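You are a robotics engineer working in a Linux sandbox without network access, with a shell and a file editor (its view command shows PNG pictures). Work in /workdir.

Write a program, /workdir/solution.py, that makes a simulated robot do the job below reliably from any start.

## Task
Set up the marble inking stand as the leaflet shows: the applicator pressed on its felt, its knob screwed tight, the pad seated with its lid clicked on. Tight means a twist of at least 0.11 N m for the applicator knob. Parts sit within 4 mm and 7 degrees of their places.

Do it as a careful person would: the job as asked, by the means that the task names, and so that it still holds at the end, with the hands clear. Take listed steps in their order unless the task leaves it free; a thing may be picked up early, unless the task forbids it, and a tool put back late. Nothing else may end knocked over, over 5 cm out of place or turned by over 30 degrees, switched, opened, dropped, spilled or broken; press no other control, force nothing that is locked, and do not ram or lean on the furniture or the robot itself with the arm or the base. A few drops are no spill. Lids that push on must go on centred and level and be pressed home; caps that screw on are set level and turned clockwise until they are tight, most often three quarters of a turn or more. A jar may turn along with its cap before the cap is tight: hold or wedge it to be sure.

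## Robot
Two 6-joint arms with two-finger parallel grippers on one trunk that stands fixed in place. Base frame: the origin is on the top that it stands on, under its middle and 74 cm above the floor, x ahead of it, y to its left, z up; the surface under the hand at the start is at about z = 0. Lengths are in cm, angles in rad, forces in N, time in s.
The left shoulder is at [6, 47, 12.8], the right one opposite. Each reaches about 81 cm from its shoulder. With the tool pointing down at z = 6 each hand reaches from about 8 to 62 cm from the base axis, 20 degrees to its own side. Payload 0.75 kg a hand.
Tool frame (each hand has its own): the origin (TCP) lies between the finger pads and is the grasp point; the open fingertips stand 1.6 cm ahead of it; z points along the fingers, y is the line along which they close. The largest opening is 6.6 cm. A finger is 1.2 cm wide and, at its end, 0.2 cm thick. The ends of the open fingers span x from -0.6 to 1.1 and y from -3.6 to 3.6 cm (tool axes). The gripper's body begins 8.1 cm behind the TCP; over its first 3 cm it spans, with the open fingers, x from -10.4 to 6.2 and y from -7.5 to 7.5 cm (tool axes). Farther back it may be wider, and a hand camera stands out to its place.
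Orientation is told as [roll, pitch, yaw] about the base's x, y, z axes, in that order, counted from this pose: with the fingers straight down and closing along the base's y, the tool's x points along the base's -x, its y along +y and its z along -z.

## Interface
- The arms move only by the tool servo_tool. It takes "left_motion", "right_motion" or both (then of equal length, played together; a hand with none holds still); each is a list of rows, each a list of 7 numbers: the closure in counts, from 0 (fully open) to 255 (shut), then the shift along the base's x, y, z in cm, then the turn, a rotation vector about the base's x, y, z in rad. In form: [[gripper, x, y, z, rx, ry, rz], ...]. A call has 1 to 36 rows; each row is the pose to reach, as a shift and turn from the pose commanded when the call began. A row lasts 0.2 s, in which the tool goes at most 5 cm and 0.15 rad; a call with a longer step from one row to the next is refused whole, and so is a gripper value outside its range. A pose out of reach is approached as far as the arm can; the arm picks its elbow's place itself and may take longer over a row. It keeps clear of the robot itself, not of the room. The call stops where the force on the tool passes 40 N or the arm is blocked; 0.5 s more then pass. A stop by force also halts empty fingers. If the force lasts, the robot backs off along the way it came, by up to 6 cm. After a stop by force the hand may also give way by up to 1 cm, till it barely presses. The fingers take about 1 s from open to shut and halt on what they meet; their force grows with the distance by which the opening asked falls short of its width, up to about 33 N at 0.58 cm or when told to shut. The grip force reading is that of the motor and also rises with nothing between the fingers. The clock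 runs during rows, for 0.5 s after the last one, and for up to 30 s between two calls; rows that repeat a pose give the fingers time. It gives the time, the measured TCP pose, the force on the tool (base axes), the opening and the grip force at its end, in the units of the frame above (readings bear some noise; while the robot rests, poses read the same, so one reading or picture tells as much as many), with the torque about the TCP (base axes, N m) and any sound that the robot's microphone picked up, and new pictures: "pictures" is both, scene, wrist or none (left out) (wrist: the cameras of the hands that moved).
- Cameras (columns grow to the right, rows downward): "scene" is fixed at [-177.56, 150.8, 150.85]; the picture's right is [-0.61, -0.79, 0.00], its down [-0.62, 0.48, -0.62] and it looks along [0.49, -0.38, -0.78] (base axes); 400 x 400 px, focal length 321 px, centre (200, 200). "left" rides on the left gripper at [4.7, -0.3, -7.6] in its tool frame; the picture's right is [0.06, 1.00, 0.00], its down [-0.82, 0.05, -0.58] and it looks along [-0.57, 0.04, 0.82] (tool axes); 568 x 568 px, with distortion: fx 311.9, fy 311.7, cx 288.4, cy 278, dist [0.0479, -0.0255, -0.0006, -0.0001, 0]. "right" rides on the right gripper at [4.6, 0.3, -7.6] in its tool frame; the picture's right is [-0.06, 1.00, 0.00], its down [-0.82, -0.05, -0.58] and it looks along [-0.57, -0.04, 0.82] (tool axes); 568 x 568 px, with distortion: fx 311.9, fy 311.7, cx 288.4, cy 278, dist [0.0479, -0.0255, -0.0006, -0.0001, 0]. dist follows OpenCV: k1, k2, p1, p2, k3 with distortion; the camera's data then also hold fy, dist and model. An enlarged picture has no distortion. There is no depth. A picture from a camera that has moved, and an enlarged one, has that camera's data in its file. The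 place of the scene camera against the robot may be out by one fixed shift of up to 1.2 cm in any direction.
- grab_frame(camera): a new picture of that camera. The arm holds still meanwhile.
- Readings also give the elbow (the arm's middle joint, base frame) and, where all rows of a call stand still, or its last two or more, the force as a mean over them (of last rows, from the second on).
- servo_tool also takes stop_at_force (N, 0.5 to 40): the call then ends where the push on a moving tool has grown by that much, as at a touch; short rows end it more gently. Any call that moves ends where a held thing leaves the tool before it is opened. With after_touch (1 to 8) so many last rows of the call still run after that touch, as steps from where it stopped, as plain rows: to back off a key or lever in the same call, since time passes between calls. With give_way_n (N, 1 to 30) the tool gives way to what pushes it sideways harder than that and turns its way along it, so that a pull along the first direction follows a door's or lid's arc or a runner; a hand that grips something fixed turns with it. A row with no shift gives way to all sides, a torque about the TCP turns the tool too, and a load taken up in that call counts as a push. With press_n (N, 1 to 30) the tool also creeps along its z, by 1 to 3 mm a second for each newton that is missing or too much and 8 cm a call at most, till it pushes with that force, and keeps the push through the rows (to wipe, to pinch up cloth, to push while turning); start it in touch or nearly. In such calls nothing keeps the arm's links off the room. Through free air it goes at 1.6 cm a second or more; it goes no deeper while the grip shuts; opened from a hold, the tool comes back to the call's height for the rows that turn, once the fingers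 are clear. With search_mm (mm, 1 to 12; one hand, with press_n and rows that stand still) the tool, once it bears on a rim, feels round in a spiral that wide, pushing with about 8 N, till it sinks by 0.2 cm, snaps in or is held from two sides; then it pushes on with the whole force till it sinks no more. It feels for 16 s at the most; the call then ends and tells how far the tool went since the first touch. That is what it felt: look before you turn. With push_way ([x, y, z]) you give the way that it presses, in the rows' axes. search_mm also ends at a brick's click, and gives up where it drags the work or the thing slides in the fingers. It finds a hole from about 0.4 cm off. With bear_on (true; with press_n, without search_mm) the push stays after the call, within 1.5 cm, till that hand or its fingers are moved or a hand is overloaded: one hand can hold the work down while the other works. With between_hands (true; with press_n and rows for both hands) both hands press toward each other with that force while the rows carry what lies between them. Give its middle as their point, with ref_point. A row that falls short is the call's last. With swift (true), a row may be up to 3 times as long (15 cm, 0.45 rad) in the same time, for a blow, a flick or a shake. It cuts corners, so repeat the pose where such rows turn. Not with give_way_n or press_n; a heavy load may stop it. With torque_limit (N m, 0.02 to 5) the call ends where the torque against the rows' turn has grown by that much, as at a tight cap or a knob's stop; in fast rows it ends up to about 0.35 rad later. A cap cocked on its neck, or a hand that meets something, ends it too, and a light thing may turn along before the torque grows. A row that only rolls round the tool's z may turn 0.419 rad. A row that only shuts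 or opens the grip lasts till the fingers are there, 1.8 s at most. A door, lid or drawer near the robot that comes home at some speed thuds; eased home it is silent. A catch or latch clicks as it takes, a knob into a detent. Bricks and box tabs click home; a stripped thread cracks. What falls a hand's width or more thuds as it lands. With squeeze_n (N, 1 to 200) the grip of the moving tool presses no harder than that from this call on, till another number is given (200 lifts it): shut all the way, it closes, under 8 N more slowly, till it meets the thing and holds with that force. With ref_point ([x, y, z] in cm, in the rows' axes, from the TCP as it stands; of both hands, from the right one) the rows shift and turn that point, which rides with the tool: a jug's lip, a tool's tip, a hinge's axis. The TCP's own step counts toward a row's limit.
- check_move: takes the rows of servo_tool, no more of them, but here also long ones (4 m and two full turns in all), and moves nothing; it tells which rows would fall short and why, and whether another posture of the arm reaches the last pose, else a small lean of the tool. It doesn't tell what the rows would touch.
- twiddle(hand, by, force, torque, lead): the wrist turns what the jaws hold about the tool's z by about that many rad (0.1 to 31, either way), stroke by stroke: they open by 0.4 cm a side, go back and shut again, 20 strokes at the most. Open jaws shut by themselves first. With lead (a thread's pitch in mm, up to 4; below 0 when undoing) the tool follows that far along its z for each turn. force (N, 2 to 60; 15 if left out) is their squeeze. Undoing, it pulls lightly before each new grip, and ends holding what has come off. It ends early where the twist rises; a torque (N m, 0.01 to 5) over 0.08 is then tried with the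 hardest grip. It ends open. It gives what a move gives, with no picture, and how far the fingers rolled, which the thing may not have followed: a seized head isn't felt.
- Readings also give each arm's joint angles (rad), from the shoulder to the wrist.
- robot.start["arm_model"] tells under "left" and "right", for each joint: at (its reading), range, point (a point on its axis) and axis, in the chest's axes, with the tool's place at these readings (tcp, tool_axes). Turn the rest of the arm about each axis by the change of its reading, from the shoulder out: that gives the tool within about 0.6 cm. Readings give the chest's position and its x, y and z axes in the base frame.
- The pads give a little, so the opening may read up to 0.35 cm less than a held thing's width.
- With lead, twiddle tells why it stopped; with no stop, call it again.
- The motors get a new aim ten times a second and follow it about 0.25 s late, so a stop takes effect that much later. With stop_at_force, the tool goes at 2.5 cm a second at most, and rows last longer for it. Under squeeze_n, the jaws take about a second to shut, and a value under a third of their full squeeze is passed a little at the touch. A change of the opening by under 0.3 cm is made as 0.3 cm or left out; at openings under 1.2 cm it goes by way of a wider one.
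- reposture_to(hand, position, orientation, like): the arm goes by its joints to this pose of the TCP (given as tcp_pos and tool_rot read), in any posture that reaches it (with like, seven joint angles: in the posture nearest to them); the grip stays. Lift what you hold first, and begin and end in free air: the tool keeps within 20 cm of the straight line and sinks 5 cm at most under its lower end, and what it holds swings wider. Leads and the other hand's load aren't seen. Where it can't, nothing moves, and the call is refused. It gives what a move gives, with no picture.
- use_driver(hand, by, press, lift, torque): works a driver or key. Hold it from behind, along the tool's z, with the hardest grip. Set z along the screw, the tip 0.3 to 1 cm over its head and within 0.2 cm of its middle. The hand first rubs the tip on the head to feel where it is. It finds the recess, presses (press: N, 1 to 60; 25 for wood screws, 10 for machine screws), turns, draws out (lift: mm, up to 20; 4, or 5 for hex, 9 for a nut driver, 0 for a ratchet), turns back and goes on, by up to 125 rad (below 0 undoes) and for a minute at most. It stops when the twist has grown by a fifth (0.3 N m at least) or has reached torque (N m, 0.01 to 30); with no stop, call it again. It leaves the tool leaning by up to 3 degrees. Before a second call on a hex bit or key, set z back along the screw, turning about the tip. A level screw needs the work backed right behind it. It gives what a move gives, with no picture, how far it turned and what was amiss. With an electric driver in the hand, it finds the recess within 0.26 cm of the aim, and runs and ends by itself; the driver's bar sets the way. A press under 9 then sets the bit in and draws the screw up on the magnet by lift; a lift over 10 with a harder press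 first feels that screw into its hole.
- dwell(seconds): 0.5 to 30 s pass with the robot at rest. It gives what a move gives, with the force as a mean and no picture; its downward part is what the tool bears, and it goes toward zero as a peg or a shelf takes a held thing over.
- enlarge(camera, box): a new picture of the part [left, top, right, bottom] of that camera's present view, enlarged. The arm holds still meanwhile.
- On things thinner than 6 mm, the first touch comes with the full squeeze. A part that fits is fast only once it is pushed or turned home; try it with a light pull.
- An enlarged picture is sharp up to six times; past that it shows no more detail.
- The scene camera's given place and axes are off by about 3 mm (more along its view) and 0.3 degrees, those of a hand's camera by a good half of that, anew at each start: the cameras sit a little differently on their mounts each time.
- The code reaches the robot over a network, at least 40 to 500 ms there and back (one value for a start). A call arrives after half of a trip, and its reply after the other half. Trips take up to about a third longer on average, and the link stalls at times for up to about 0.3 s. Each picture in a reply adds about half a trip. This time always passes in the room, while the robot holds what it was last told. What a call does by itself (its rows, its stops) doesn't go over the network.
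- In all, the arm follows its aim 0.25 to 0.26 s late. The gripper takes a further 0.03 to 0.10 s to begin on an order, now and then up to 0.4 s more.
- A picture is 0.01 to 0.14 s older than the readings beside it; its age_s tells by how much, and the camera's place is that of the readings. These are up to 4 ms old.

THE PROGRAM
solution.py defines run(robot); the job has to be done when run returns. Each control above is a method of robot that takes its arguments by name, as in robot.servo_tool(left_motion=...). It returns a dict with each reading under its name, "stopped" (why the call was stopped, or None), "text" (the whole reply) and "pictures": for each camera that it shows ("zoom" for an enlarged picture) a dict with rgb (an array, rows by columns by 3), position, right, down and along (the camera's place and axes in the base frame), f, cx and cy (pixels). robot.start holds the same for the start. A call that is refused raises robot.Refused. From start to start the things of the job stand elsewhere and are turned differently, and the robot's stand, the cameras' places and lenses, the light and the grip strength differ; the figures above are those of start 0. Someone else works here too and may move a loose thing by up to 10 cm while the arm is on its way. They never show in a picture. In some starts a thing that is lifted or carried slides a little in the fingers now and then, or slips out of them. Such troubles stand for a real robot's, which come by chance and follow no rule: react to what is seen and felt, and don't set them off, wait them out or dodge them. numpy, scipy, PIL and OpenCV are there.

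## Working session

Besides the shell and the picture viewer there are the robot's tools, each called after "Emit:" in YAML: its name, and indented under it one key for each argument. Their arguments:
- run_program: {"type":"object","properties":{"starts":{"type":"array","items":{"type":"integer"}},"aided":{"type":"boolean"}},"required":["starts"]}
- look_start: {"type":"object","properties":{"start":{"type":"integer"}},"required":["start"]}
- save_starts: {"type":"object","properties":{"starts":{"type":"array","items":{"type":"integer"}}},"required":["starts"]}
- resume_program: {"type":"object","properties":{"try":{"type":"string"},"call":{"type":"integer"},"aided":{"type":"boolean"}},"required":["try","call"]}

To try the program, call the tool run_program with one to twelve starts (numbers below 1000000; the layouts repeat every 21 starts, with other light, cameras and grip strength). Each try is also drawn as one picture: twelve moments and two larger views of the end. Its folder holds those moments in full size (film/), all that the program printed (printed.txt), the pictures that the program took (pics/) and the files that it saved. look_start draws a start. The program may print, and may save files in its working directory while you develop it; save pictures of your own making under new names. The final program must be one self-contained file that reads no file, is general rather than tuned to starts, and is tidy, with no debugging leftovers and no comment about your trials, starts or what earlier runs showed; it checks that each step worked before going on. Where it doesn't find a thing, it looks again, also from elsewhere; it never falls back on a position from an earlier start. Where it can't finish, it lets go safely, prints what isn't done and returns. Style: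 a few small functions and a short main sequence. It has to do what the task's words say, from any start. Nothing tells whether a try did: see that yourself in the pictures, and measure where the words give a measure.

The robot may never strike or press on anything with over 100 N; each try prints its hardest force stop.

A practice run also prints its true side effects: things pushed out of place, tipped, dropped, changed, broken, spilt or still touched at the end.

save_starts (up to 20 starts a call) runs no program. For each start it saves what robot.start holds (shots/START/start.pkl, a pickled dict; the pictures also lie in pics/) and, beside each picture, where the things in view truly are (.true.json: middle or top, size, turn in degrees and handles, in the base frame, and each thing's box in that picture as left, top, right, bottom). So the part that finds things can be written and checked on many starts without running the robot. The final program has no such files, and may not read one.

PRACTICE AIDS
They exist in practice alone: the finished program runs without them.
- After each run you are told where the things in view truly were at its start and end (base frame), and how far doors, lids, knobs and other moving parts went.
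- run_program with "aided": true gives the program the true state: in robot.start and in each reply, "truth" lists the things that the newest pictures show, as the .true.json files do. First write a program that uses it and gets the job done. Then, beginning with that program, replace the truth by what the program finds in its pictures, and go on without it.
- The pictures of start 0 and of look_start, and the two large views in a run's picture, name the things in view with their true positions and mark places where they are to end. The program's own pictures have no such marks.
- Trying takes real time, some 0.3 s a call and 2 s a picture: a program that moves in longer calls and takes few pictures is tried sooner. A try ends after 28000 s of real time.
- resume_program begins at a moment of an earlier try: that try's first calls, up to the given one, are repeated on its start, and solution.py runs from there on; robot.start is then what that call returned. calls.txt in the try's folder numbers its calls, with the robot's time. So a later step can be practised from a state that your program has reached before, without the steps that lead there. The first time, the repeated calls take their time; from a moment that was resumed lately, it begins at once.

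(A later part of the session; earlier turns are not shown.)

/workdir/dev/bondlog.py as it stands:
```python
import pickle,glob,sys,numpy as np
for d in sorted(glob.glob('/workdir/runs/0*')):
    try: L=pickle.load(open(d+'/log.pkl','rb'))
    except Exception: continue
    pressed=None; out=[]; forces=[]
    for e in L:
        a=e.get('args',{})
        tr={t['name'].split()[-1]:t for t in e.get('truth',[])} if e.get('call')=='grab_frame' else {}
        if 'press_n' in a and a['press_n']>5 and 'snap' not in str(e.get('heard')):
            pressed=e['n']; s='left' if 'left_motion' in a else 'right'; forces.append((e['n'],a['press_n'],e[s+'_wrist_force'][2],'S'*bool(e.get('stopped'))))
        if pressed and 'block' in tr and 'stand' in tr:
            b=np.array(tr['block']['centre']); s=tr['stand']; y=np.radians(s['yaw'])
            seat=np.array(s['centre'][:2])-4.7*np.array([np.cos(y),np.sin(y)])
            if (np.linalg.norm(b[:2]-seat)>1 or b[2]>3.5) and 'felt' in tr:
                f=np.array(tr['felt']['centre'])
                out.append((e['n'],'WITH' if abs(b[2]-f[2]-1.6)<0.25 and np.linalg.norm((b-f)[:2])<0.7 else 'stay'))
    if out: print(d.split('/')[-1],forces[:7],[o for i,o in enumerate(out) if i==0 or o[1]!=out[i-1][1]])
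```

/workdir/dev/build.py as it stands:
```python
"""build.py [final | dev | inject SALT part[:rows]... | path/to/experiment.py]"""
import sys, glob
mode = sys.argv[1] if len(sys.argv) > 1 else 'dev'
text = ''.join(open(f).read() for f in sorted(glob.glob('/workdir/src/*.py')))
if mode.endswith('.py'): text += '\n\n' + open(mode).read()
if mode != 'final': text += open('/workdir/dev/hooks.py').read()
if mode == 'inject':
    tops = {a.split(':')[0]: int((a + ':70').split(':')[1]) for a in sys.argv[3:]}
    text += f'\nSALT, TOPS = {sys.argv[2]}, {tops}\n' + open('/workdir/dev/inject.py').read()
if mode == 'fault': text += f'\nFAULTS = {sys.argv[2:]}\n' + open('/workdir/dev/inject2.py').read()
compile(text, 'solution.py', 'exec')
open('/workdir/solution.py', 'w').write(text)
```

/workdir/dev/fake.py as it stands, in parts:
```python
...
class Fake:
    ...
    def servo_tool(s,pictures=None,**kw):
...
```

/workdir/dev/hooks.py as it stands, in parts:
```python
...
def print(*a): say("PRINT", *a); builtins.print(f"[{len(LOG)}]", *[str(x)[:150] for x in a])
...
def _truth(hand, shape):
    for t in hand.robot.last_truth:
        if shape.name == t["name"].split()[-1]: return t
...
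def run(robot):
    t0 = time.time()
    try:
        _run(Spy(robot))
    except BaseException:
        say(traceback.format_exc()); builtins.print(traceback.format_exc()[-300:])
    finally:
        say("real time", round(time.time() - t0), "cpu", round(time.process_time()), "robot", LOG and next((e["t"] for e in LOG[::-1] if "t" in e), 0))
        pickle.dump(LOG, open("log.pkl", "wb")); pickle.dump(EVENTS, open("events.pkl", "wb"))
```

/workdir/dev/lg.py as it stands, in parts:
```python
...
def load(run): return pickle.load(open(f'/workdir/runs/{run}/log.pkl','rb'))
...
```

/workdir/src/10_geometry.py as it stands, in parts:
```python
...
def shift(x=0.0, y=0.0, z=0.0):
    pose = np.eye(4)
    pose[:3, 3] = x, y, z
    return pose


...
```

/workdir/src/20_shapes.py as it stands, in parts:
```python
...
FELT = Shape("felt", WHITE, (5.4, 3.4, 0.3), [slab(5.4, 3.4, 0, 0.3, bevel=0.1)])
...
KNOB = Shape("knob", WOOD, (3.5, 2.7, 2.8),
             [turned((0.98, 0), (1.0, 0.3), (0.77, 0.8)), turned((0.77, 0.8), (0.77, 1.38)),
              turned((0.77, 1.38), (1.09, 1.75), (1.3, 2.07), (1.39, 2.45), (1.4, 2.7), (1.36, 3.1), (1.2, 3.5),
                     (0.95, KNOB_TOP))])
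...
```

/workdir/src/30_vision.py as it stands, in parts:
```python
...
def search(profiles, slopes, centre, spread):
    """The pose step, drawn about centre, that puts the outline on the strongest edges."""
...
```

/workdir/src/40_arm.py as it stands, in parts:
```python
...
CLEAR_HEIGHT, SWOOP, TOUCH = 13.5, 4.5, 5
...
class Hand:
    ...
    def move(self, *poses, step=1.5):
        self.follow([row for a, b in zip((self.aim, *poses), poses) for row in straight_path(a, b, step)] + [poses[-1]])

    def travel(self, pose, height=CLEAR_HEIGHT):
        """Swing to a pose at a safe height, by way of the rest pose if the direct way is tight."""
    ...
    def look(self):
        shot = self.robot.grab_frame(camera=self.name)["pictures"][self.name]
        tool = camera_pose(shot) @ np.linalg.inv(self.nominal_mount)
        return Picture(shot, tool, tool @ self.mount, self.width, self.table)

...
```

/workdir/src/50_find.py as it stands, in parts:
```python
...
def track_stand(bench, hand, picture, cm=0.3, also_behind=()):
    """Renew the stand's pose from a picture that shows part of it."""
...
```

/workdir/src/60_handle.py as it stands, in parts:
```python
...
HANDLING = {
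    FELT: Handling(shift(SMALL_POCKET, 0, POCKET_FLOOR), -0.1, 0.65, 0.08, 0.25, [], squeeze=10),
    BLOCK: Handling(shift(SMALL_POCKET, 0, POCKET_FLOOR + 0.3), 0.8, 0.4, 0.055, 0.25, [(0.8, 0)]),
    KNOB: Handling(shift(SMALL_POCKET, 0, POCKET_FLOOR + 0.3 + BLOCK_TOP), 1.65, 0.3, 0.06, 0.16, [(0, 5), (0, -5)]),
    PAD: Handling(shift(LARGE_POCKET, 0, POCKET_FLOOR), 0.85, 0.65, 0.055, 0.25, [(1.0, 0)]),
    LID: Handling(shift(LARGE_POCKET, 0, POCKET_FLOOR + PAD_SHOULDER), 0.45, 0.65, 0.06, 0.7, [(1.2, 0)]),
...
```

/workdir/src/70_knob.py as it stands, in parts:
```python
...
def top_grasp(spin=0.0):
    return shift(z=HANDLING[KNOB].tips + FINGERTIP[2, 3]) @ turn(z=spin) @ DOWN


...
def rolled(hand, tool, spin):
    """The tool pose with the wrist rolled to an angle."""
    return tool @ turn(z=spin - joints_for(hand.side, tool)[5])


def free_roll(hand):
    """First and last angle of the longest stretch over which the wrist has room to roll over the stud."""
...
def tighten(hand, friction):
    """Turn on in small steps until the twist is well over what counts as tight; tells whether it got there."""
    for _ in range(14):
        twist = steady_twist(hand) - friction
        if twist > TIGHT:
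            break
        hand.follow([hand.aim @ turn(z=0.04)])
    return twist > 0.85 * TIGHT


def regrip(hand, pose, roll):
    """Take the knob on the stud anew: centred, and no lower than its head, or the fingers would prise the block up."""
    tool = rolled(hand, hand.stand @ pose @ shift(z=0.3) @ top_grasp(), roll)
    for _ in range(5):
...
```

```bash
cd /workdir && sed -i "s/^    for e in L:/    for e in L:\n        if not isinstance(e,dict): continue/" dev/bondlog.py && python3 dev/bondlog.py | grep -v "^05[23]" | cut -c1-230
```

```text
014_start5 [(81, 8, 7.5, ''), (103, 8, 10.3, ''), (121, 8, 9.9, ''), (139, 8, 12.1, '')] [(82, 'stay')]
021_start0 [(105, 22, 21.9, '')] [(176, 'stay')]
021_start1 [(231, 22, 21.9, '')] [(282, 'WITH')]
022_start1 [(150, 22, 21.9, '')] [(259, 'stay')]
022_start6 [(100, 22, 23.6, '')] [(163, 'stay')]
022_start9 [(100, 22, 23.5, ''), (319, 18, 19.7, ''), (320, 28, 26.5, ''), (408, 18, 18.7, ''), (409, 28, 28.8, ''), (448, 18, 19.8, ''), (449, 28, 28.3, '')] [(378, 'stay')]
032_start18 [(164, 30, 29.8, ''), (231, 30, 29.1, ''), (298, 30, 32.6, '')] [(221, 'stay'), (478, 'WITH')]
040_start16 [(195, 30, 32.3, ''), (726, 30, 30.4, '')] [(330, 'WITH'), (699, 'stay')]
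040_start18 [(192, 30, 32.4, ''), (822, 30, 3.7, 'S'), (864, 30, 34.3, '')] [(276, 'WITH')]
040_start5 [(202, 30, 33.0, ''), (354, 30, 33.0, '')] [(249, 'stay')]
040_start7 [(195, 30, 31.2, ''), (308, 30, 30.6, '')] [(269, 'WITH')]
041_start16 [(211, 30, 33.1, '')] [(280, 'stay')]
041_start17 [(392, 30, 4.7, 'S'), (445, 30, 29.2, '')] [(417, 'WITH'), (436, 'stay')]
041_start19 [(113, 30, 30.6, ''), (193, 30, 32.4, ''), (389, 18, 18.1, '')] [(162, 'stay')]
041_start4 [(97, 30, 31.5, ''), (813, 30, 30.1, '')] [(155, 'WITH'), (209, 'stay'), (226, 'WITH'), (243, 'stay'), (261, 'WITH'), (277, 'stay'), (294, 'WITH'), (315, 'stay')]
041_start5 [(325, 30, 32.0, '')] [(397, 'WITH'), (414, 'stay'), (431, 'WITH'), (448, 'stay'), (463, 'WITH'), (478, 'stay'), (495, 'WITH'), (510, 'stay'), (525, 'WITH'), (542, 'stay'), (559, 'WITH'), (574, 'stay')]
041_start7 [(216, 30, 31.7, ''), (333, 30, 2.4, 'S'), (374, 30, 31.0, '')] [(270, 'WITH'), (328, 'stay')]
043_start117 [(103, 30, 0.3, 'S'), (154, 30, 32.2, '')] [(114, 'WITH')]
044_start215 [(149, 30, 31.4, ''), (242, 30, 31.4, '')] [(208, 'WITH')]
048_start406 [(173, 30, 30.8, ''), (216, 30, 31.9, '')] [(206, 'stay')]
048_start411 [(121, 30, 1.3, 'S'), (122, 27, 0.9, 'S'), (123, 27, -1.0, 'S'), (164, 30, 2.2, 'S'), (165, 27, 2.0, 'S'), (166, 27, 22.6, ''), (211, 30, 29.4, '')] [(134, 'stay'), (182, 'WITH')]
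```

```bash
cd /workdir && cat > dev/bondlog2.py <<'E'
import pickle,glob,sys,numpy as np,re
cases={'021_start0':(105,'stay'),'021_start1':(231,'WITH'),'022_start1':(150,'stay'),'022_start6':(100,'stay'),'022_start9':(100,'stay'),'032_start18':(164,'stay'),'040_start16':(195,'WITH'),'040_start18':(192,'WITH'),'040_start5':(202,'stay'),'040_start7':(195,'WITH'),'041_start16':(211,'stay'),'041_start17':(392,'WITH'),'041_start19':(113,'stay'),'041_start4':(97,'WITH'),'041_start5':(325,'WITH'),'041_start7':(216,'WITH'),'043_start117':(103,'WITH'),'044_start215':(149,'WITH'),'048_start406':(173,'stay'),'048_start411':(121,'stay'),'048_start411 ':(164,'WITH')}
for k in ['052_start411','052_start413','052_start416','052_start417','052_start421','052_start422','052_start423','052_start426','052_start414','052_start415','052_start418','052_start420']:
    n=int(re.search(r'\[(\d+)\]   press block',open(f'/workdir/runs/{k}/out.txt').read())[1]); cases[k]=(n,'stay*')
def rel(t,s):
    y=np.radians(s['yaw']); R=np.array([[np.cos(y),np.sin(y)],[-np.sin(y),np.cos(y)]])
    return np.r_[10*(R@(np.array(t['centre'][:2])-s['centre'][:2])+[4.7,0]),(t['yaw']-s['yaw']+90)%180-90]
np.set_printoptions(precision=0,suppress=True,floatmode='fixed')
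for k,(n,res) in sorted(cases.items(),key=lambda x:x[1][1]):
    L=pickle.load(open(f'/workdir/runs/{k.strip()}/log.pkl','rb')); f=b=None
    for e in L[:n]:
        if e['call']!='grab_frame': continue
        tr={t['name'].split()[-1]:t for t in e.get('truth',[])}
        if 'stand' in tr and 'felt' in tr: f=rel(tr['felt'],tr['stand']); fy=tr['felt']['yaw']; ft=tr['felt']['tilt']
        if 'stand' in tr and 'block' in tr: b=rel(tr['block'],tr['stand']); by=tr['block']['yaw']; held=e.get('held'); sy=tr['stand']['yaw']
    e=L[n-1]; s='left' if 'left_motion' in e['args'] else 'right'
    tips=(np.linalg.inv(held)@[0.42,0,1.58,1])[2] if held is not None else 0
    flip=lambda a:'F' if abs((a+180)%360-180)>90 else '-'
    print(k,res,'felt',f,'block',b,'flip b/f',flip(by-fy),'f/s',flip(fy-sy),'b/s',flip(by-sy),'tilt',ft,'tips %.2f'%tips,e[s+'_wrist_force'],e[s+'_grasp_force'])
E
python3 dev/bondlog2.py | cut -c1-200
```

```text
021_start1 WITH felt [-1. -0.  1.] block [0. 2. 0.] flip b/f - f/s - b/s - tilt 0 tips 0.86 [-1.2, 3.0, 21.9] 33.0
040_start16 WITH felt [ 0. -0.  0.] block [-1.  1.  0.] flip b/f F f/s - b/s F tilt 0 tips 0.64 [-2.7, 12.1, 32.3] 33.2
040_start18 WITH felt [ 1. -1.  0.] block [-1.  0.  0.] flip b/f - f/s - b/s - tilt 0 tips 1.49 [-3.3, 12.1, 32.4] 22.8
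040_start7 WITH felt [-0. -0.  0.] block [-0. -1.  0.] flip b/f - f/s - b/s - tilt 0 tips 0.71 [-1.2, 13.5, 31.2] 32.5
041_start17 WITH felt [ 0. -1.  0.] block [ 1. -0.  0.] flip b/f - f/s - b/s - tilt 0 tips 0.67 [0.2, 1.8, 4.7] 27.7
041_start4 WITH felt [ 0. -1.  0.] block [-0. -2.  0.] flip b/f - f/s - b/s - tilt 0 tips 0.77 [-2.1, 17.0, 31.5] 33.2
041_start5 WITH felt [-1.  0.  0.] block [0. 1. 0.] flip b/f - f/s - b/s - tilt 0 tips 0.79 [-6.7, 17.1, 32.0] 25.7
041_start7 WITH felt [-0. -0.  0.] block [0. 1. 1.] flip b/f - f/s - b/s - tilt 0 tips 0.69 [0.5, 9.1, 31.7] 33.1
043_start117 WITH felt [0. 1. 0.] block [0. 1. 0.] flip b/f - f/s - b/s - tilt 0 tips 0.66 [-0.6, 2.9, 0.3] 23.0
044_start215 WITH felt [-2.  1.  0.] block [-1. -0.  0.] flip b/f - f/s - b/s - tilt 0 tips 0.73 [-3.4, 11.0, 31.4] 31.4
048_start411  WITH felt [-1.  0.  0.] block [0. 0. 0.] flip b/f - f/s - b/s - tilt 0 tips 0.66 [-1.0, 1.7, 2.2] 22.6
021_start0 stay felt [-1.  1.  0.] block [-1. -0.  0.] flip b/f F f/s - b/s F tilt 0 tips 1.21 [-0.3, 6.1, 21.9] 33.4
022_start1 stay felt [0. 0. 0.] block [0. 0. 0.] flip b/f F f/s - b/s F tilt 0 tips 0.80 [-2.9, 10.0, 21.9] 33.4
022_start6 stay felt [-0. -0.  0.] block [-1. -1.  0.] flip b/f - f/s - b/s - tilt 0 tips 0.89 [-1.7, 6.5, 23.6] 29.9
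022_start9 stay felt [-1.  0.  0.] block [-1.  1.  0.] flip b/f F f/s - b/s F tilt 0 tips 0.90 [-1.7, -8.0, 23.5] 31.7
032_start18 stay felt [ 0. -0. -1.] block [ 0. -0.  0.] flip b/f F f/s - b/s F tilt 0 tips 1.24 [-2.4, 16.9, 29.8] 23.1
040_start5 stay felt [ 1. -0.  0.] block [ 0. -2.  0.] flip b/f - f/s - b/s - tilt 0 tips 0.72 [-4.2, 12.9, 33.0] 25.4
041_start16 stay felt [-0.  1.  1.] block [-1.  0.  0.] flip b/f F f/s - b/s F tilt 0 tips 0.83 [-2.1, 10.4, 33.1] 33.1
041_start19 stay felt [-1. -1.  1.] block [-0. -0.  0.] flip b/f F f/s - b/s F tilt 0 tips 0.67 [-5.8, 15.2, 30.6] 30.0
048_start406 stay felt [-0. -0.  0.] block [-2. -1.  0.] flip b/f - f/s - b/s - tilt 0 tips 0.89 [0.0, 11.2, 30.8] 24.8
048_start411 stay felt [0. 1. 0.] block [0. 0. 0.] flip b/f - f/s - b/s - tilt 0 tips 0.65 [-0.2, 2.1, 1.3] 22.4
052_start411 stay* felt [-2.  0.  0.] block [0. 0. 0.] flip b/f - f/s - b/s - tilt 0 tips 0.55 [-3.9, 13.7, 30.2] 22.9
052_start413 stay* felt [0. 2. 0.] block [0. 1. 0.] flip b/f - f/s - b/s - tilt 0 tips 0.84 [-4.0, 10.7, 27.9] 33.0
052_start416 stay* felt [-2. -2.  0.] block [-0.  0. -1.] flip b/f F f/s - b/s F tilt 2 tips 0.66 [-2.4, 9.7, 27.9] 33.0
052_start417 stay* felt [1. 2. 0.] block [-1. -1.  0.] flip b/f F f/s - b/s F tilt 0 tips 0.38 [-1.8, 10.9, 28.1] 25.2
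052_start421 stay* felt [-2. -1.  0.] block [-1.  0.  0.] flip b/f - f/s - b/s - tilt 0 tips 0.55 [-3.4, 9.9, 29.6] 32.9
052_start422 stay* felt [-0. -2. -1.] block [-1.  1.  0.] flip b/f F f/s - b/s F tilt 0 tips 0.53 [-3.7, 12.2, 27.4] 31.9
052_start423 stay* felt [-2. -2.  0.] block [-0.  0.  0.] flip b/f F f/s - b/s F tilt 0 tips 0.73 [-2.5, 9.8, 29.7] 33.5
052_start426 stay* felt [1. 1. 0.] block [-1.  0.  0.] flip b/f - f/s - b/s - tilt 0 tips 0.42 [-3.1, 8.8, 27.6] 26.4
052_start414 stay* felt [3. 0. 0.] block [-0. -2.  0.] flip b/f F f/s - b/s F tilt 0 tips 0.51 [-5.1, 15.1, 33.6] 31.7
052_start415 stay* felt [0. 2. 0.] block [-1. -1.  0.] flip b/f F f/s - b/s F tilt 0 tips 0.54 [-1.7, 9.9, 29.6] 32.6
052_start418 stay* felt [-1. -2.  0.] block [-0. -0.  0.] flip b/f F f/s - b/s F tilt 1 tips 0.57 [-5.4, 9.6, 32.5] 32.6
052_start420 stay* felt [0. 2. 0.] block [-0. -0.  0.] flip b/f F f/s - b/s F tilt 0 tips 0.63 [-0.4, 12.1, 30.4] 23.0
```

```bash
cd /workdir && cat > dev/feltlog.py <<'E'
import pickle,sys,numpy as np
def rel(t,s):
    y=np.radians(s['yaw']); R=np.array([[np.cos(y),np.sin(y)],[-np.sin(y),np.cos(y)]])
    p=10*(R@(np.array(t['centre'][:2])-s['centre'][:2])+[4.7,0])
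    return '(%.0f,%.0f,%.1f %d t%d)'%(*p,t['centre'][2],(t['yaw']-s['yaw']+90)%360-90,t['tilt'])
k,a,b=sys.argv[1],int(sys.argv[2]),int(sys.argv[3])
L=pickle.load(open(f'/workdir/runs/{k}/log.pkl','rb')); last=None; s=None
for e in L[a-1:b]:
    if 'press_n' in e['args']: print(e['n'],'PRESS',e['args']['press_n'])
    if e['call']!='grab_frame': continue
    tr={t['name'].split()[-1]:t for t in e.get('truth',[])}
    s=tr.get('stand',s)
    if s is None: continue
    line=' '.join(n[0]+rel(tr[n],s) for n in ('felt','block') if n in tr)
    if line!=last and 'felt' in tr: print(e['n'],e.get('by'),e.get('load'),line)
    last=line
E
python3 dev/feltlog.py 040_start16 25 335 | awk 'NR%2==1 || /PRESS|inspect/' | cut -c1-100 | head -50; python3 - <<'E'
import pickle
L=pickle.load(open('/workdir/runs/052_start411/log.pkl','rb'))
print([t for t in L[134]['truth'] if t['name'].split()[-1] in('felt','block','stand')])
E
```

```text
26 seize None f(78,280,1.8 222 t0) b(73,177,2.0 79 t10)
36 miss_of felt f(-3,-1,4.2 0 t1)
42 inspect None f(0,0,1.6 0 t0)
61 check_hold knob f(0,0,1.6 0 t0)
92 seize None f(0,-1,1.6 1 t0) b(74,178,2.0 79 t10)
117 check_hold knob f(0,-0,1.6 0 t0) b(77,179,2.0 78 t10)
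135 look_over None f(0,-0,1.6 0 t0) b(79,181,2.1 77 t11)
154 check_hold block f(0,-0,1.6 0 t0) b(14,5,7.5 181 t6)
166 look_over None f(0,-0,1.6 0 t0) b(79,179,2.0 80 t11)
186 check_hold block f(0,-0,1.6 0 t0) b(-11,-1,8.3 180 t2)
190 miss_of block f(0,-0,1.6 0 t0) b(-1,1,4.1 179 t0)
194 miss_of block f(0,-0,1.5 0 t0) b(-1,1,3.2 180 t0)
195 PRESS 30
209 inspect None f(1,-0,1.6 0 t0) b(-1,-1,3.2 180 t0)
234 check_hold knob f(0,-1,1.6 0 t0) b(-1,-1,3.2 180 t0)
304 miss_of knob f(2,1,1.5 0 t0) b(0,0,3.2 180 t0)
332 miss_of knob f(-3,3,3.9 82 t3) b(-2,1,5.5 262 t3)
[{'name': 'marble inking stand', 'centre': [16.8, -2.3, 1.1], 'size': [17.6, 9.6, 2.1], 'yaw': -90.0, 'tilt': 0, 'foot_top_z': [0.0, 2.1]}, {'name': 'white blending felt', 'centre': [16.8, 2.6, 1.6], 'size': [5.4, 3.4, 0.3], 'yaw': -90.0, 'tilt': 0, 'foot_top_z': [1.4, 1.7]}, {'name': 'applicator block', 'centre': [16.9, -0.4, 8.3], 'size': [5.6, 3.6, 3.0], 'yaw': -90.0, 'tilt': 1, 'foot_top_z': [6.7, 9.9]}]
```

```bash
cd /workdir && for s in 411 416 423 420; do n=$(grep BOND runs/052_start$s/out.txt | sed 's/^\[\([0-9]*\)\].*/\1/'); echo == $s $n; python3 dev/feltlog.py 052_start$s $((n-32)) $((n+1)) | tail -3; done; python3 - <<'E'
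import pickle
L=pickle.load(open('/workdir/runs/052_start423/log.pkl','rb'))
for e in L[128:154]:
    m=e['args'].get('left_motion'); print(e['n'],e['call'][:5],m and m[-1][1:4],e.get('left_tcp_pos'),e.get('left_wrist_force'),e.get('heard') or '')
E
```

```text
== 411 135
116 miss_of block f(0,1,1.6 0 t0) b(-1,1,3.7 0 t1)
118 miss_of block f(0,2,1.5 0 t0) b(0,1,3.2 0 t1)
135 press block f(-2,0,1.6 0 t0) b(28,1,8.3 0 t1)
== 416 123
102 miss_of block f(-1,0,1.6 0 t0) b(1,-1,3.8 180 t1)
104 miss_of block f(-1,0,1.6 0 t0) b(-1,-0,4.1 180 t1)
123 press block f(-2,-2,1.6 0 t0) b(24,-0,8.0 179 t1)
== 423 154
132 miss_of block f(-0,-1,1.6 1 t0) b(-0,-1,3.9 181 t2)
136 miss_of block f(-0,-1,1.5 1 t0) b(-1,-1,3.3 181 t2)
154 press block f(-2,-2,1.6 0 t0) b(26,-1,8.0 179 t2)
== 420 120
95 check_hold block f(-0,-0,1.6 0 t0) b(-3,10,7.8 184 t8)
97 miss_of block f(-0,-0,1.6 0 t0) b(6,5,5.2 185 t7)
120 press block f(0,2,1.6 0 t0) b(26,-1,6.8 181 t2)
129 servo [-0.2283, -0.2117, -1.312] [22.74, 2.17, 4.75] [-0.3, -1.1, 1.0] 
130 grab_ None None None 
131 servo [0.1079, -0.0063, 0.0147] [22.96, 2.07, 4.79] [-0.6, -1.1, 2.0] 
132 grab_ None None None 
133 servo [-0.0019, 0.0712, 0.0194] [22.94, 2.13, 4.86] [0.7, -0.9, 1.7] 
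134 grab_ None None None 
135 servo [0.0082, -0.0164, -0.8498] [22.89, 2.17, 4.19] [-0.1, 0.9, 8.8] 
136 grab_ None None None 
137 servo [-0.0, -0.0, -0.25] [22.9, 2.17, 4.18] [-0.8, 2.4, 15.3] 
138 servo [0.0, -0.0, -0.25] [22.9, 2.17, 4.18] [-1.1, 2.1, 16.4] 
139 servo [0.0, 0.0, -0.25] [22.9, 2.16, 4.17] [-1.3, 5.5, 20.0] 
140 servo [-0.0, 0.0, -0.25] [22.9, 2.15, 4.16] [-2.3, 7.7, 22.7] 
141 servo [0.0, -0.0, -0.25] [22.93, 2.06, 4.04] [-2.7, 7.2, 23.3] 
142 servo [0.0, -0.0, -0.25] [22.94, 2.05, 4.04] [-3.5, 8.5, 25.8] 
143 servo [-0.0, 0.0, -0.25] [22.94, 2.03, 4.03] [-4.5, 9.9, 28.1] 
144 servo [0.0, -0.0, -0.0] [22.95, 2.02, 4.03] [-4.2, 11.0, 29.4] 
145 servo [0.0, 0.0, 0.25] [22.95, 2.02, 4.03] [-2.7, 8.2, 26.9] 
146 servo [0.0, -0.0, 0.25] [22.95, 2.02, 4.03] [-2.0, 5.1, 22.0] 
147 servo [0.0, -0.0, 0.25] [22.95, 2.02, 4.03] [-3.1, 6.1, 17.4] 
148 servo [0.0, -0.0, 0.25] [22.95, 2.01, 4.03] [-3.1, 6.3, 13.8] 
149 servo [0.0, 0.0, 0.25] [22.95, 2.01, 4.04] [-2.7, 3.4, 9.2] 
150 servo [0.0, 0.0, 0.25] [22.95, 2.01, 4.04] [-1.1, 2.0, 6.1] 
151 servo [0.0, -0.0, 0.25] [22.91, 2.11, 4.05] [0.8, 2.1, 2.8] 
152 servo [0.0, -0.0, 5.0] [22.74, 2.6, 7.16] [1.0, -0.5, -3.9] 
153 servo [-1.9328, -2.2706, 0.3293] [21.04, 0.23, 8.84] [-1.9, 7.1, -1.7] 
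154 grab_ None None None 
```

```bash
cd /workdir && cat > solution.py <<'E'
def run(robot):
    def show(r, tag):
        print(tag, r["left_tcp_pos"], r["left_wrist_force"], r.get("heard") or "", [(t['name'].split()[-1][0], t['centre'], t['tilt']) for t in r['truth'] if t['name'].split()[-1] in ('felt', 'block')])
    for k in range(9):
        show(robot.servo_tool(left_motion=[[255, 0, 0, 0.4 * f, 0, 0, 0] for f in (0.3, 0.6, 1, 1)], pictures="both"), k)
E
```

```text
(no output)
```

Emit:
resume_program:
  try: "052_start423"
  call: 151
  aided: true

```text
start 423: the program ran to its end; ended at 314 s after 9 calls; force stops 0; side effects: stand block is still touched; picture: runs/054_start423/film.png
truly, at the start (base frame, cm): marble inking stand middle [20.2, -1.3, 1.1], turned -129.0 degrees; applicator block middle [28.4, 22.3, 2.0], turned 107.0 degrees; small solvent pad middle [12.3, -17.7, 2.0], turned -74.0 degrees; solvent pad lid middle [22.8, -31.9, 1.5], turned 122.0 degrees; craft foil roll middle [68.0, -53.0, 7.5], turned 90.0 degrees; solvent pad board middle [15.7, -27.6, 0.4], turned -116.0 degrees; applicator parts board middle [16.6, 26.9, 0.8], turned -73.0 degrees; blank tag carton middle [67.0, 48.0, 3.0], turned -98.0 degrees; inking leaflet middle [46.9, -7.8, 13.3], turned -103.0 degrees
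truly, at the end (base frame, cm): marble inking stand middle [20.1, -1.2, 1.1], turned -128.0 degrees; white blending felt middle [23.0, 2.8, 1.6], turned -128.0 degrees; applicator block middle [23.0, 2.9, 5.0], turned 51.0 degrees; small solvent pad middle [12.3, -17.7, 2.0], turned -74.0 degrees; applicator knob middle [18.0, -4.0, 3.3], turned 76.0 degrees; solvent pad lid middle [22.8, -31.9, 1.5], turned 122.0 degrees; solvent pad board middle [15.7, -27.6, 0.4], turned -116.0 degrees; applicator parts board middle [16.6, 26.9, 0.8], turned -73.0 degrees; inking leaflet middle [46.9, -7.8, 13.3], turned -103.0 degrees
0 [22.87, 2.2, 4.07] [-0.6, 0.7, 0.2]  [('f', [23.1, 2.6, 1.6], 1), ('b', [23.1, 2.4, 3.2], 1)]
1 [22.86, 2.3, 4.17] [-0.3, -0.3, -2.5]  [('f', [23.0, 2.7, 1.6], 0), ('b', [23.1, 2.6, 3.3], 1)]
2 [22.82, 2.36, 4.27] [0.8, -0.3, -3.8]  [('f', [23.0, 2.8, 1.6], 0), ('b', [23.0, 2.6, 3.4], 2)]
3 [22.8, 2.54, 4.44] [-1.1, 0.7, -2.9]  [('b', [23.0, 2.8, 3.6], 2)]
4 [22.76, 2.64, 4.53] [-1.1, 0.2, -3.9]  [('b', [22.9, 2.9, 3.7], 3)]
5 [22.77, 2.59, 4.75] [-0.7, 0.5, -3.1]  [('b', [23.0, 2.9, 3.9], 3)]
6 [22.76, 2.65, 5.05] [-0.1, -1.3, -4.9]  [('f', [23.0, 2.8, 1.6], 0), ('b', [22.9, 2.9, 4.2], 3)]
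7 [22.77, 2.61, 5.42] [0.6, -2.5, -3.6]  [('f', [23.0, 2.8, 1.6], 0), ('b', [22.9, 2.9, 4.6], 3)]
8 [22.73, 2.6, 5.77] [0.3, -0.9, -4.0]  [('f', [23.0, 2.8, 1.6], 0), ('b', [23.0, 2.9, 4.9], 3)]
```

```bash
cd /workdir && cat > /tmp/lib.py <<'E'
def tools(robot, H="left"):
    class T: pass
    T.g = 255
    def go(dz=0, n=4, pics="none", dx=0, dy=0, **k):
        T.r = robot.servo_tool(**{H + "_motion": [[T.g, dx * min(1, (i + 1) / 3), dy * min(1, (i + 1) / 3), dz * min(1, (i + 1) / 3), 0, 0, 0] for i in range(n)]}, pictures=pics, **k)
        if T.r.get("heard"): print("heard", T.r["heard"])
        return T.r
    def fz(): return T.r[H + "_wrist_force"][2]
    def tr(): return {t['name'].split()[-1]: t['centre'] for t in T.r['truth']}
    def test(tag):
        f = T.r[H + "_wrist_force"], T.r.get(H + "_mean force"), bool(T.r["stopped"])
        while fz() > 3: go(0.4)
        seen = []
        for _ in range(8):
            go(0.3, pics="both"); t = tr(); seen.append((t['block'][2], t.get('felt', [0, 0, None])[2]))
            if t['block'][2] >= 3.45: break
        print(tag, f, seen[-3:])
        for _ in range(12):
            if fz() < 8: go(-0.3)
    go()
    return T, go, fz, tr, test
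E
cat /tmp/lib.py > solution.py; cat >> solution.py <<'E'
def run(robot):
    T, go, fz, tr, test = tools(robot)
    go(n=25, press_n=30); test("press30")
    while fz() > 3: go(0.3)
    T.g = 60; go(n=25); T.g = 255; go(n=8); test("release")
    go(n=25, press_n=30)
    while fz() > 3: go(0.3)
    T.g = 60; go(n=25); T.g = 255; go(n=8); test("press+release")
    for _ in range(20):
        if not T.r["stopped"]: go(-0.25)
    test("to stop")
E
```

```text
(no output)
```

Emit:
resume_program:
  try: "052_start423"
  call: 151
  aided: true

```text
start 423: the program ran to its end; ended at 422 s after 72 calls; force stops 1, the hardest at 44 N; side effects: stand block is still touched; stand block does not stay where it was left; picture: runs/055_start423/film.png
truly, at the start (base frame, cm): marble inking stand middle [20.2, -1.3, 1.1], turned -129.0 degrees; applicator block middle [28.4, 22.3, 2.0], turned 107.0 degrees; small solvent pad middle [12.3, -17.7, 2.0], turned -74.0 degrees; solvent pad lid middle [22.8, -31.9, 1.5], turned 122.0 degrees; craft foil roll middle [68.0, -53.0, 7.5], turned 90.0 degrees; solvent pad board middle [15.7, -27.6, 0.4], turned -116.0 degrees; applicator parts board middle [16.6, 26.9, 0.8], turned -73.0 degrees; blank tag carton middle [67.0, 48.0, 3.0], turned -98.0 degrees; inking leaflet middle [46.9, -7.8, 13.3], turned -103.0 degrees
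truly, at the end (base frame, cm): marble inking stand middle [20.2, -1.3, 1.1], turned -129.0 degrees; white blending felt middle [23.1, 2.6, 1.6], turned -129.0 degrees; applicator block middle [23.1, 2.2, 3.5], turned 52.0 degrees; small solvent pad middle [12.3, -17.7, 2.0], turned -74.0 degrees; applicator knob middle [18.0, -4.1, 3.3], turned 75.0 degrees; solvent pad lid middle [22.8, -31.9, 1.5], turned 122.0 degrees; solvent pad board middle [15.7, -27.6, 0.4], turned -116.0 degrees; inking leaflet middle [46.9, -7.8, 13.3], turned -103.0 degrees; applicator parts board middle [16.6, 26.9, 0.8], turned -73.0 degrees
press30 ([-6.1, 14.7, 31.8], [-5.16, 13.8, 29.07], False) [(3.2, 1.6), (3.3, 1.6), (3.5, 1.6)]
release ([-0.5, 1.2, -0.8], [-0.04, -0.13, 0.27], False) [(3.3, None), (3.4, 1.6), (3.5, 1.6)]
press+release ([-0.7, 0.2, 3.5], [-0.4, 0.54, 2.81], False) [(3.3, None), (3.4, 1.6), (3.6, None)]
to stop ([-0.8, 2.1, -1.2], None, True) [(3.3, 1.6), (3.4, 1.6), (3.6, 1.6)]
```

```bash
cd /workdir && python3 dev/feltlog.py 043_start117 96 125 | head -8; cat /tmp/lib.py > solution.py; cat >> solution.py <<'E'
def run(robot):
    T, go, fz, tr, test = tools(robot)
    for F in (15, 22, 29):
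        for _ in range(20):
            if fz() < F: go(-0.25)
        go(n=8); test(f"steps {F}")
    go(n=25, press_n=30); test("press30")
E
```

```text
96 miss_of block f(-1,1,1.6 0 t0) b(0,0,3.8 0 t1)
98 miss_of block f(-1,1,1.6 0 t0) b(0,1,3.9 0 t1)
100 miss_of block f(-1,1,1.6 0 t0) b(-1,1,3.8 0 t0)
102 miss_of block f(0,1,1.5 0 t0) b(0,1,3.2 0 t0)
103 PRESS 30
114 look_over None f(-104,62,0.2 -59 t0) b(-104,62,1.8 -60 t0)
```

Emit:
resume_program:
  try: "043_start117"
  call: 102
  aided: true

```text
start 117: the program ran to its end; ended at 300 s after 64 calls; force stops 1, the hardest at 43 N; side effects: stand block is still touched; picture: runs/056_start117/film.png
truly, at the start (base frame, cm): marble inking stand middle [16.8, -2.8, 1.1], turned -90.0 degrees; solvent pad lid middle [-3.3, -21.9, 1.5], turned -19.0 degrees; craft foil roll middle [63.0, -58.0, 7.5], turned 90.0 degrees; blank tag carton middle [62.0, 43.0, 3.0], turned -98.0 degrees; inking leaflet middle [43.5, -4.7, 13.3], turned -99.0 degrees
truly, at the end (base frame, cm): marble inking stand middle [16.8, -2.5, 1.1], turned -90.0 degrees; white blending felt middle [16.7, 2.4, 1.5], turned -90.0 degrees; applicator block middle [16.9, 1.8, 3.4], turned -90.0 degrees; small solvent pad middle [21.9, -20.2, 1.2], turned 151.0 degrees; applicator knob middle [17.1, -6.0, 3.3], turned 65.0 degrees; solvent pad lid middle [-3.3, -21.9, 1.5], turned -19.0 degrees; applicator parts board middle [7.8, 19.9, 0.8], turned -95.0 degrees; inking leaflet middle [43.5, -4.7, 13.3], turned -99.0 degrees; solvent pad board middle [4.3, -26.6, 0.4], turned -92.0 degrees; frame bar board middle [33.0, 21.5, -30.6], turned -90.0 degrees
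steps 15 ([-1.8, 5.2, 16.2], [-1.31, 4.46, 16.41], False) [(3.3, 1.7), (3.4, 1.8), (3.6, None)]
steps 22 ([-2.5, 11.0, 25.7], [-2.93, 11.63, 26.38], False) [(3.3, None), (3.4, None), (3.5, 1.6)]
steps 29 ([-2.9, 14.6, 31.6], [-3.59, 15.03, 32.2], False) [(3.4, None), (3.4, None), (3.5, 1.6)]
press30 ([-0.1, 3.8, 3.1], [-3.49, 12.34, 22.0], True) [(3.4, None), (3.6, 1.6)]
```

```bash
cd /workdir; python3 - <<'E'
s=open('/tmp/lib.py').read()
s=s.replace("""        for _ in range(8):
            go(0.3, pics="both"); t = tr(); seen.append((t['block'][2], t.get('felt', [0, 0, None])[2]))
            if t['block'][2] >= 3.45: break
        print(tag, f, seen[-3:])
        for _ in range(12):
            if fz() < 8: go(-0.3)""","""        for _ in range(14):
            go(0.2, pics="both"); t = tr(); seen.append((t['block'][2], t.get('felt', [0, 0, None])[2]))
            if t['block'][2] >= 3.35: break
        print(tag, f[0], f[2] * "STOP", seen[-2:], t['block'][:2], t.get('felt', [0, 0])[:2])
        for _ in range(16):
            if fz() < 4: go(-0.2)
    def steps(F):
        for _ in range(20):
            if fz() < F: go(-0.15)
        go(n=8)
    T.steps = steps""")
open('/workdir/dev/bondlib.py','w').write(s)
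E
cat dev/bondlib.py > solution.py; cat >> solution.py <<'E'
def run(robot):
    T, go, fz, tr, test = tools(robot)
    test("as inserted")
    for F in (10, 14, 18, 24, 30, 14):
        T.steps(F); test(f"steps {F}")
E
```

```text
(no output)
```

Emit:
resume_program:
  try: "043_start117"
  call: 102
  aided: true

```text
start 117: the program ran to its end; ended at 405 s after 136 calls; force stops 0; side effects: stand block is still touched; picture: runs/057_start117/film.png
truly, at the start (base frame, cm): marble inking stand middle [16.8, -2.8, 1.1], turned -90.0 degrees; solvent pad lid middle [-3.3, -21.9, 1.5], turned -19.0 degrees; craft foil roll middle [63.0, -58.0, 7.5], turned 90.0 degrees; blank tag carton middle [62.0, 43.0, 3.0], turned -98.0 degrees; inking leaflet middle [43.5, -4.7, 13.3], turned -99.0 degrees
truly, at the end (base frame, cm): marble inking stand middle [16.8, -2.4, 1.1], turned -90.0 degrees; white blending felt middle [16.9, 2.2, 1.8], turned -89.0 degrees; applicator block middle [16.9, 2.2, 3.4], turned -90.0 degrees; small solvent pad middle [21.9, -20.2, 1.2], turned 151.0 degrees; applicator knob middle [17.1, -5.9, 3.3], turned 65.0 degrees; solvent pad lid middle [-3.3, -21.9, 1.5], turned -19.0 degrees; applicator parts board middle [7.8, 19.9, 0.8], turned -95.0 degrees; inking leaflet middle [43.5, -4.7, 13.3], turned -99.0 degrees; solvent pad board middle [4.3, -26.6, 0.4], turned -92.0 degrees; frame bar board middle [33.0, 21.5, -30.6], turned -90.0 degrees
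as inserted [-1.0, 2.3, 9.7]  [(3.3, None), (3.4, 1.7)] [16.8, 2.2] [16.7, 2.3]
steps 10 [-0.7, 2.6, 9.8]  [(3.3, None), (3.4, 1.8)] [16.8, 2.3] [16.8, 2.3]
steps 14 [-1.1, 6.6, 16.5]  [(3.3, None), (3.4, 1.7)] [16.8, 2.3] [16.8, 2.3]
steps 18 [-1.5, 8.6, 18.3]  [(3.3, None), (3.4, 1.7)] [16.8, 2.2] [16.8, 2.3]
steps 24 [-2.6, 11.6, 23.2]  [(3.3, 1.7), (3.4, 1.7)] [16.8, 2.3] [16.8, 2.4]
steps 30 [-4.2, 17.8, 33.7]  [(3.3, 1.7), (3.4, 1.8)] [16.8, 2.4] [16.8, 2.4]
steps 14 [-2.3, 5.5, 17.0]  [(3.3, 1.7), (3.4, 1.7)] [16.8, 2.4] [16.8, 2.4]
```

Emit:
resume_program:
  try: "052_start423"
  call: 136
  aided: true

```text
start 423: the program ran to its end; ended at 464 s after 125 calls; force stops 0; side effects: stand block is still touched; picture: runs/058_start423/film.png
truly, at the start (base frame, cm): marble inking stand middle [20.2, -1.3, 1.1], turned -129.0 degrees; applicator block middle [28.4, 22.3, 2.0], turned 107.0 degrees; small solvent pad middle [12.3, -17.7, 2.0], turned -74.0 degrees; solvent pad lid middle [22.8, -31.9, 1.5], turned 122.0 degrees; craft foil roll middle [68.0, -53.0, 7.5], turned 90.0 degrees; solvent pad board middle [15.7, -27.6, 0.4], turned -116.0 degrees; applicator parts board middle [16.6, 26.9, 0.8], turned -73.0 degrees; blank tag carton middle [67.0, 48.0, 3.0], turned -98.0 degrees; inking leaflet middle [46.9, -7.8, 13.3], turned -103.0 degrees
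truly, at the end (base frame, cm): marble inking stand middle [20.1, -1.2, 1.1], turned -128.0 degrees; white blending felt middle [23.2, 2.6, 1.6], turned -129.0 degrees; applicator block middle [23.1, 2.5, 3.2], turned 51.0 degrees; small solvent pad middle [12.3, -17.7, 2.0], turned -74.0 degrees; applicator knob middle [18.0, -4.0, 3.3], turned 75.0 degrees; solvent pad lid middle [22.8, -31.9, 1.5], turned 122.0 degrees; solvent pad board middle [15.7, -27.6, 0.4], turned -116.0 degrees; applicator parts board middle [16.6, 26.9, 0.8], turned -73.0 degrees; inking leaflet middle [46.9, -7.8, 13.3], turned -103.0 degrees
as inserted [-0.3, 0.3, 10.2]  [(3.3, None), (3.4, None)] [23.0, 2.6] [0, 0]
steps 10 [-0.3, 0.0, 11.1]  [(3.3, None), (3.4, 1.7)] [23.0, 2.6] [23.1, 2.7]
steps 14 [-0.6, 1.5, 12.7]  [(3.3, None), (3.4, 1.7)] [23.0, 2.6] [23.1, 2.7]
steps 18 [-1.9, 5.2, 18.2]  [(3.2, None), (3.4, 1.7)] [23.0, 2.6] [23.1, 2.7]
steps 24 [-3.5, 9.0, 25.7]  [(3.3, None), (3.4, 1.8)] [23.0, 2.6] [23.1, 2.7]
steps 30 [-5.7, 13.9, 31.2]  [(3.3, 1.7), (3.4, 1.7)] [23.0, 2.6] [23.1, 2.7]
steps 14 [-1.2, 3.7, 14.2]  [(3.3, None), (3.4, 1.7)] [23.0, 2.6] [23.1, 2.7]
```

```bash
cd /workdir; cat > dev/bond3.py <<'E'
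def bond_test(bench, hand, shape):
    seat = HANDLING[KNOB].seat
    first = free_roll(hand)[0] + 0.5
    hand.travel(shift(z=SWOOP) @ rolled(hand, hand.stand @ seat @ top_grasp(), first), 0)
    track_stand(bench, hand, hand.look(), 0.8)
    regrip(hand, seat, first)
    seen = []
    for k in range(26):
        hand.move(shift(z=0.2 if k < 20 else 0.7) @ hand.aim)
        tr = {}
        for cam in (hand.name, "scene"):
            tr.update({t["name"].split()[-1]: t for t in hand.robot.grab_frame(camera=cam)["truth"]})
        b = tr["block"]["centre"][2] if "block" in tr else None
        if "felt" in tr and b and b > 3.25:
            s = (b, tr["felt"]["centre"][2])
            if s not in seen: seen.append(s)
        if b and b > 4.6: break
    hand.move(hand.aim @ shift(x=-3)); hand.look()
    print("BOND", " ".join(f"{b}/{f}" for b, f in seen[:7]), "| end", (_truth(hand, FELT) or {}).get("centre", [0, 0, None])[2])
    raise KeyboardInterrupt("done")
STEPS = STEPS[:4] + [(KNOB, bond_test, "test")]
E
sed -i 's/say(traceback.format_exc()); builtins.print(traceback.format_exc()\[-300:\])/say(traceback.format_exc()); builtins.print(traceback.format_exc().strip().split("\\n")[-1][:200])/' dev/hooks.py; python3 dev/build.py dev/bond3.py
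```

```text
(no output)
```

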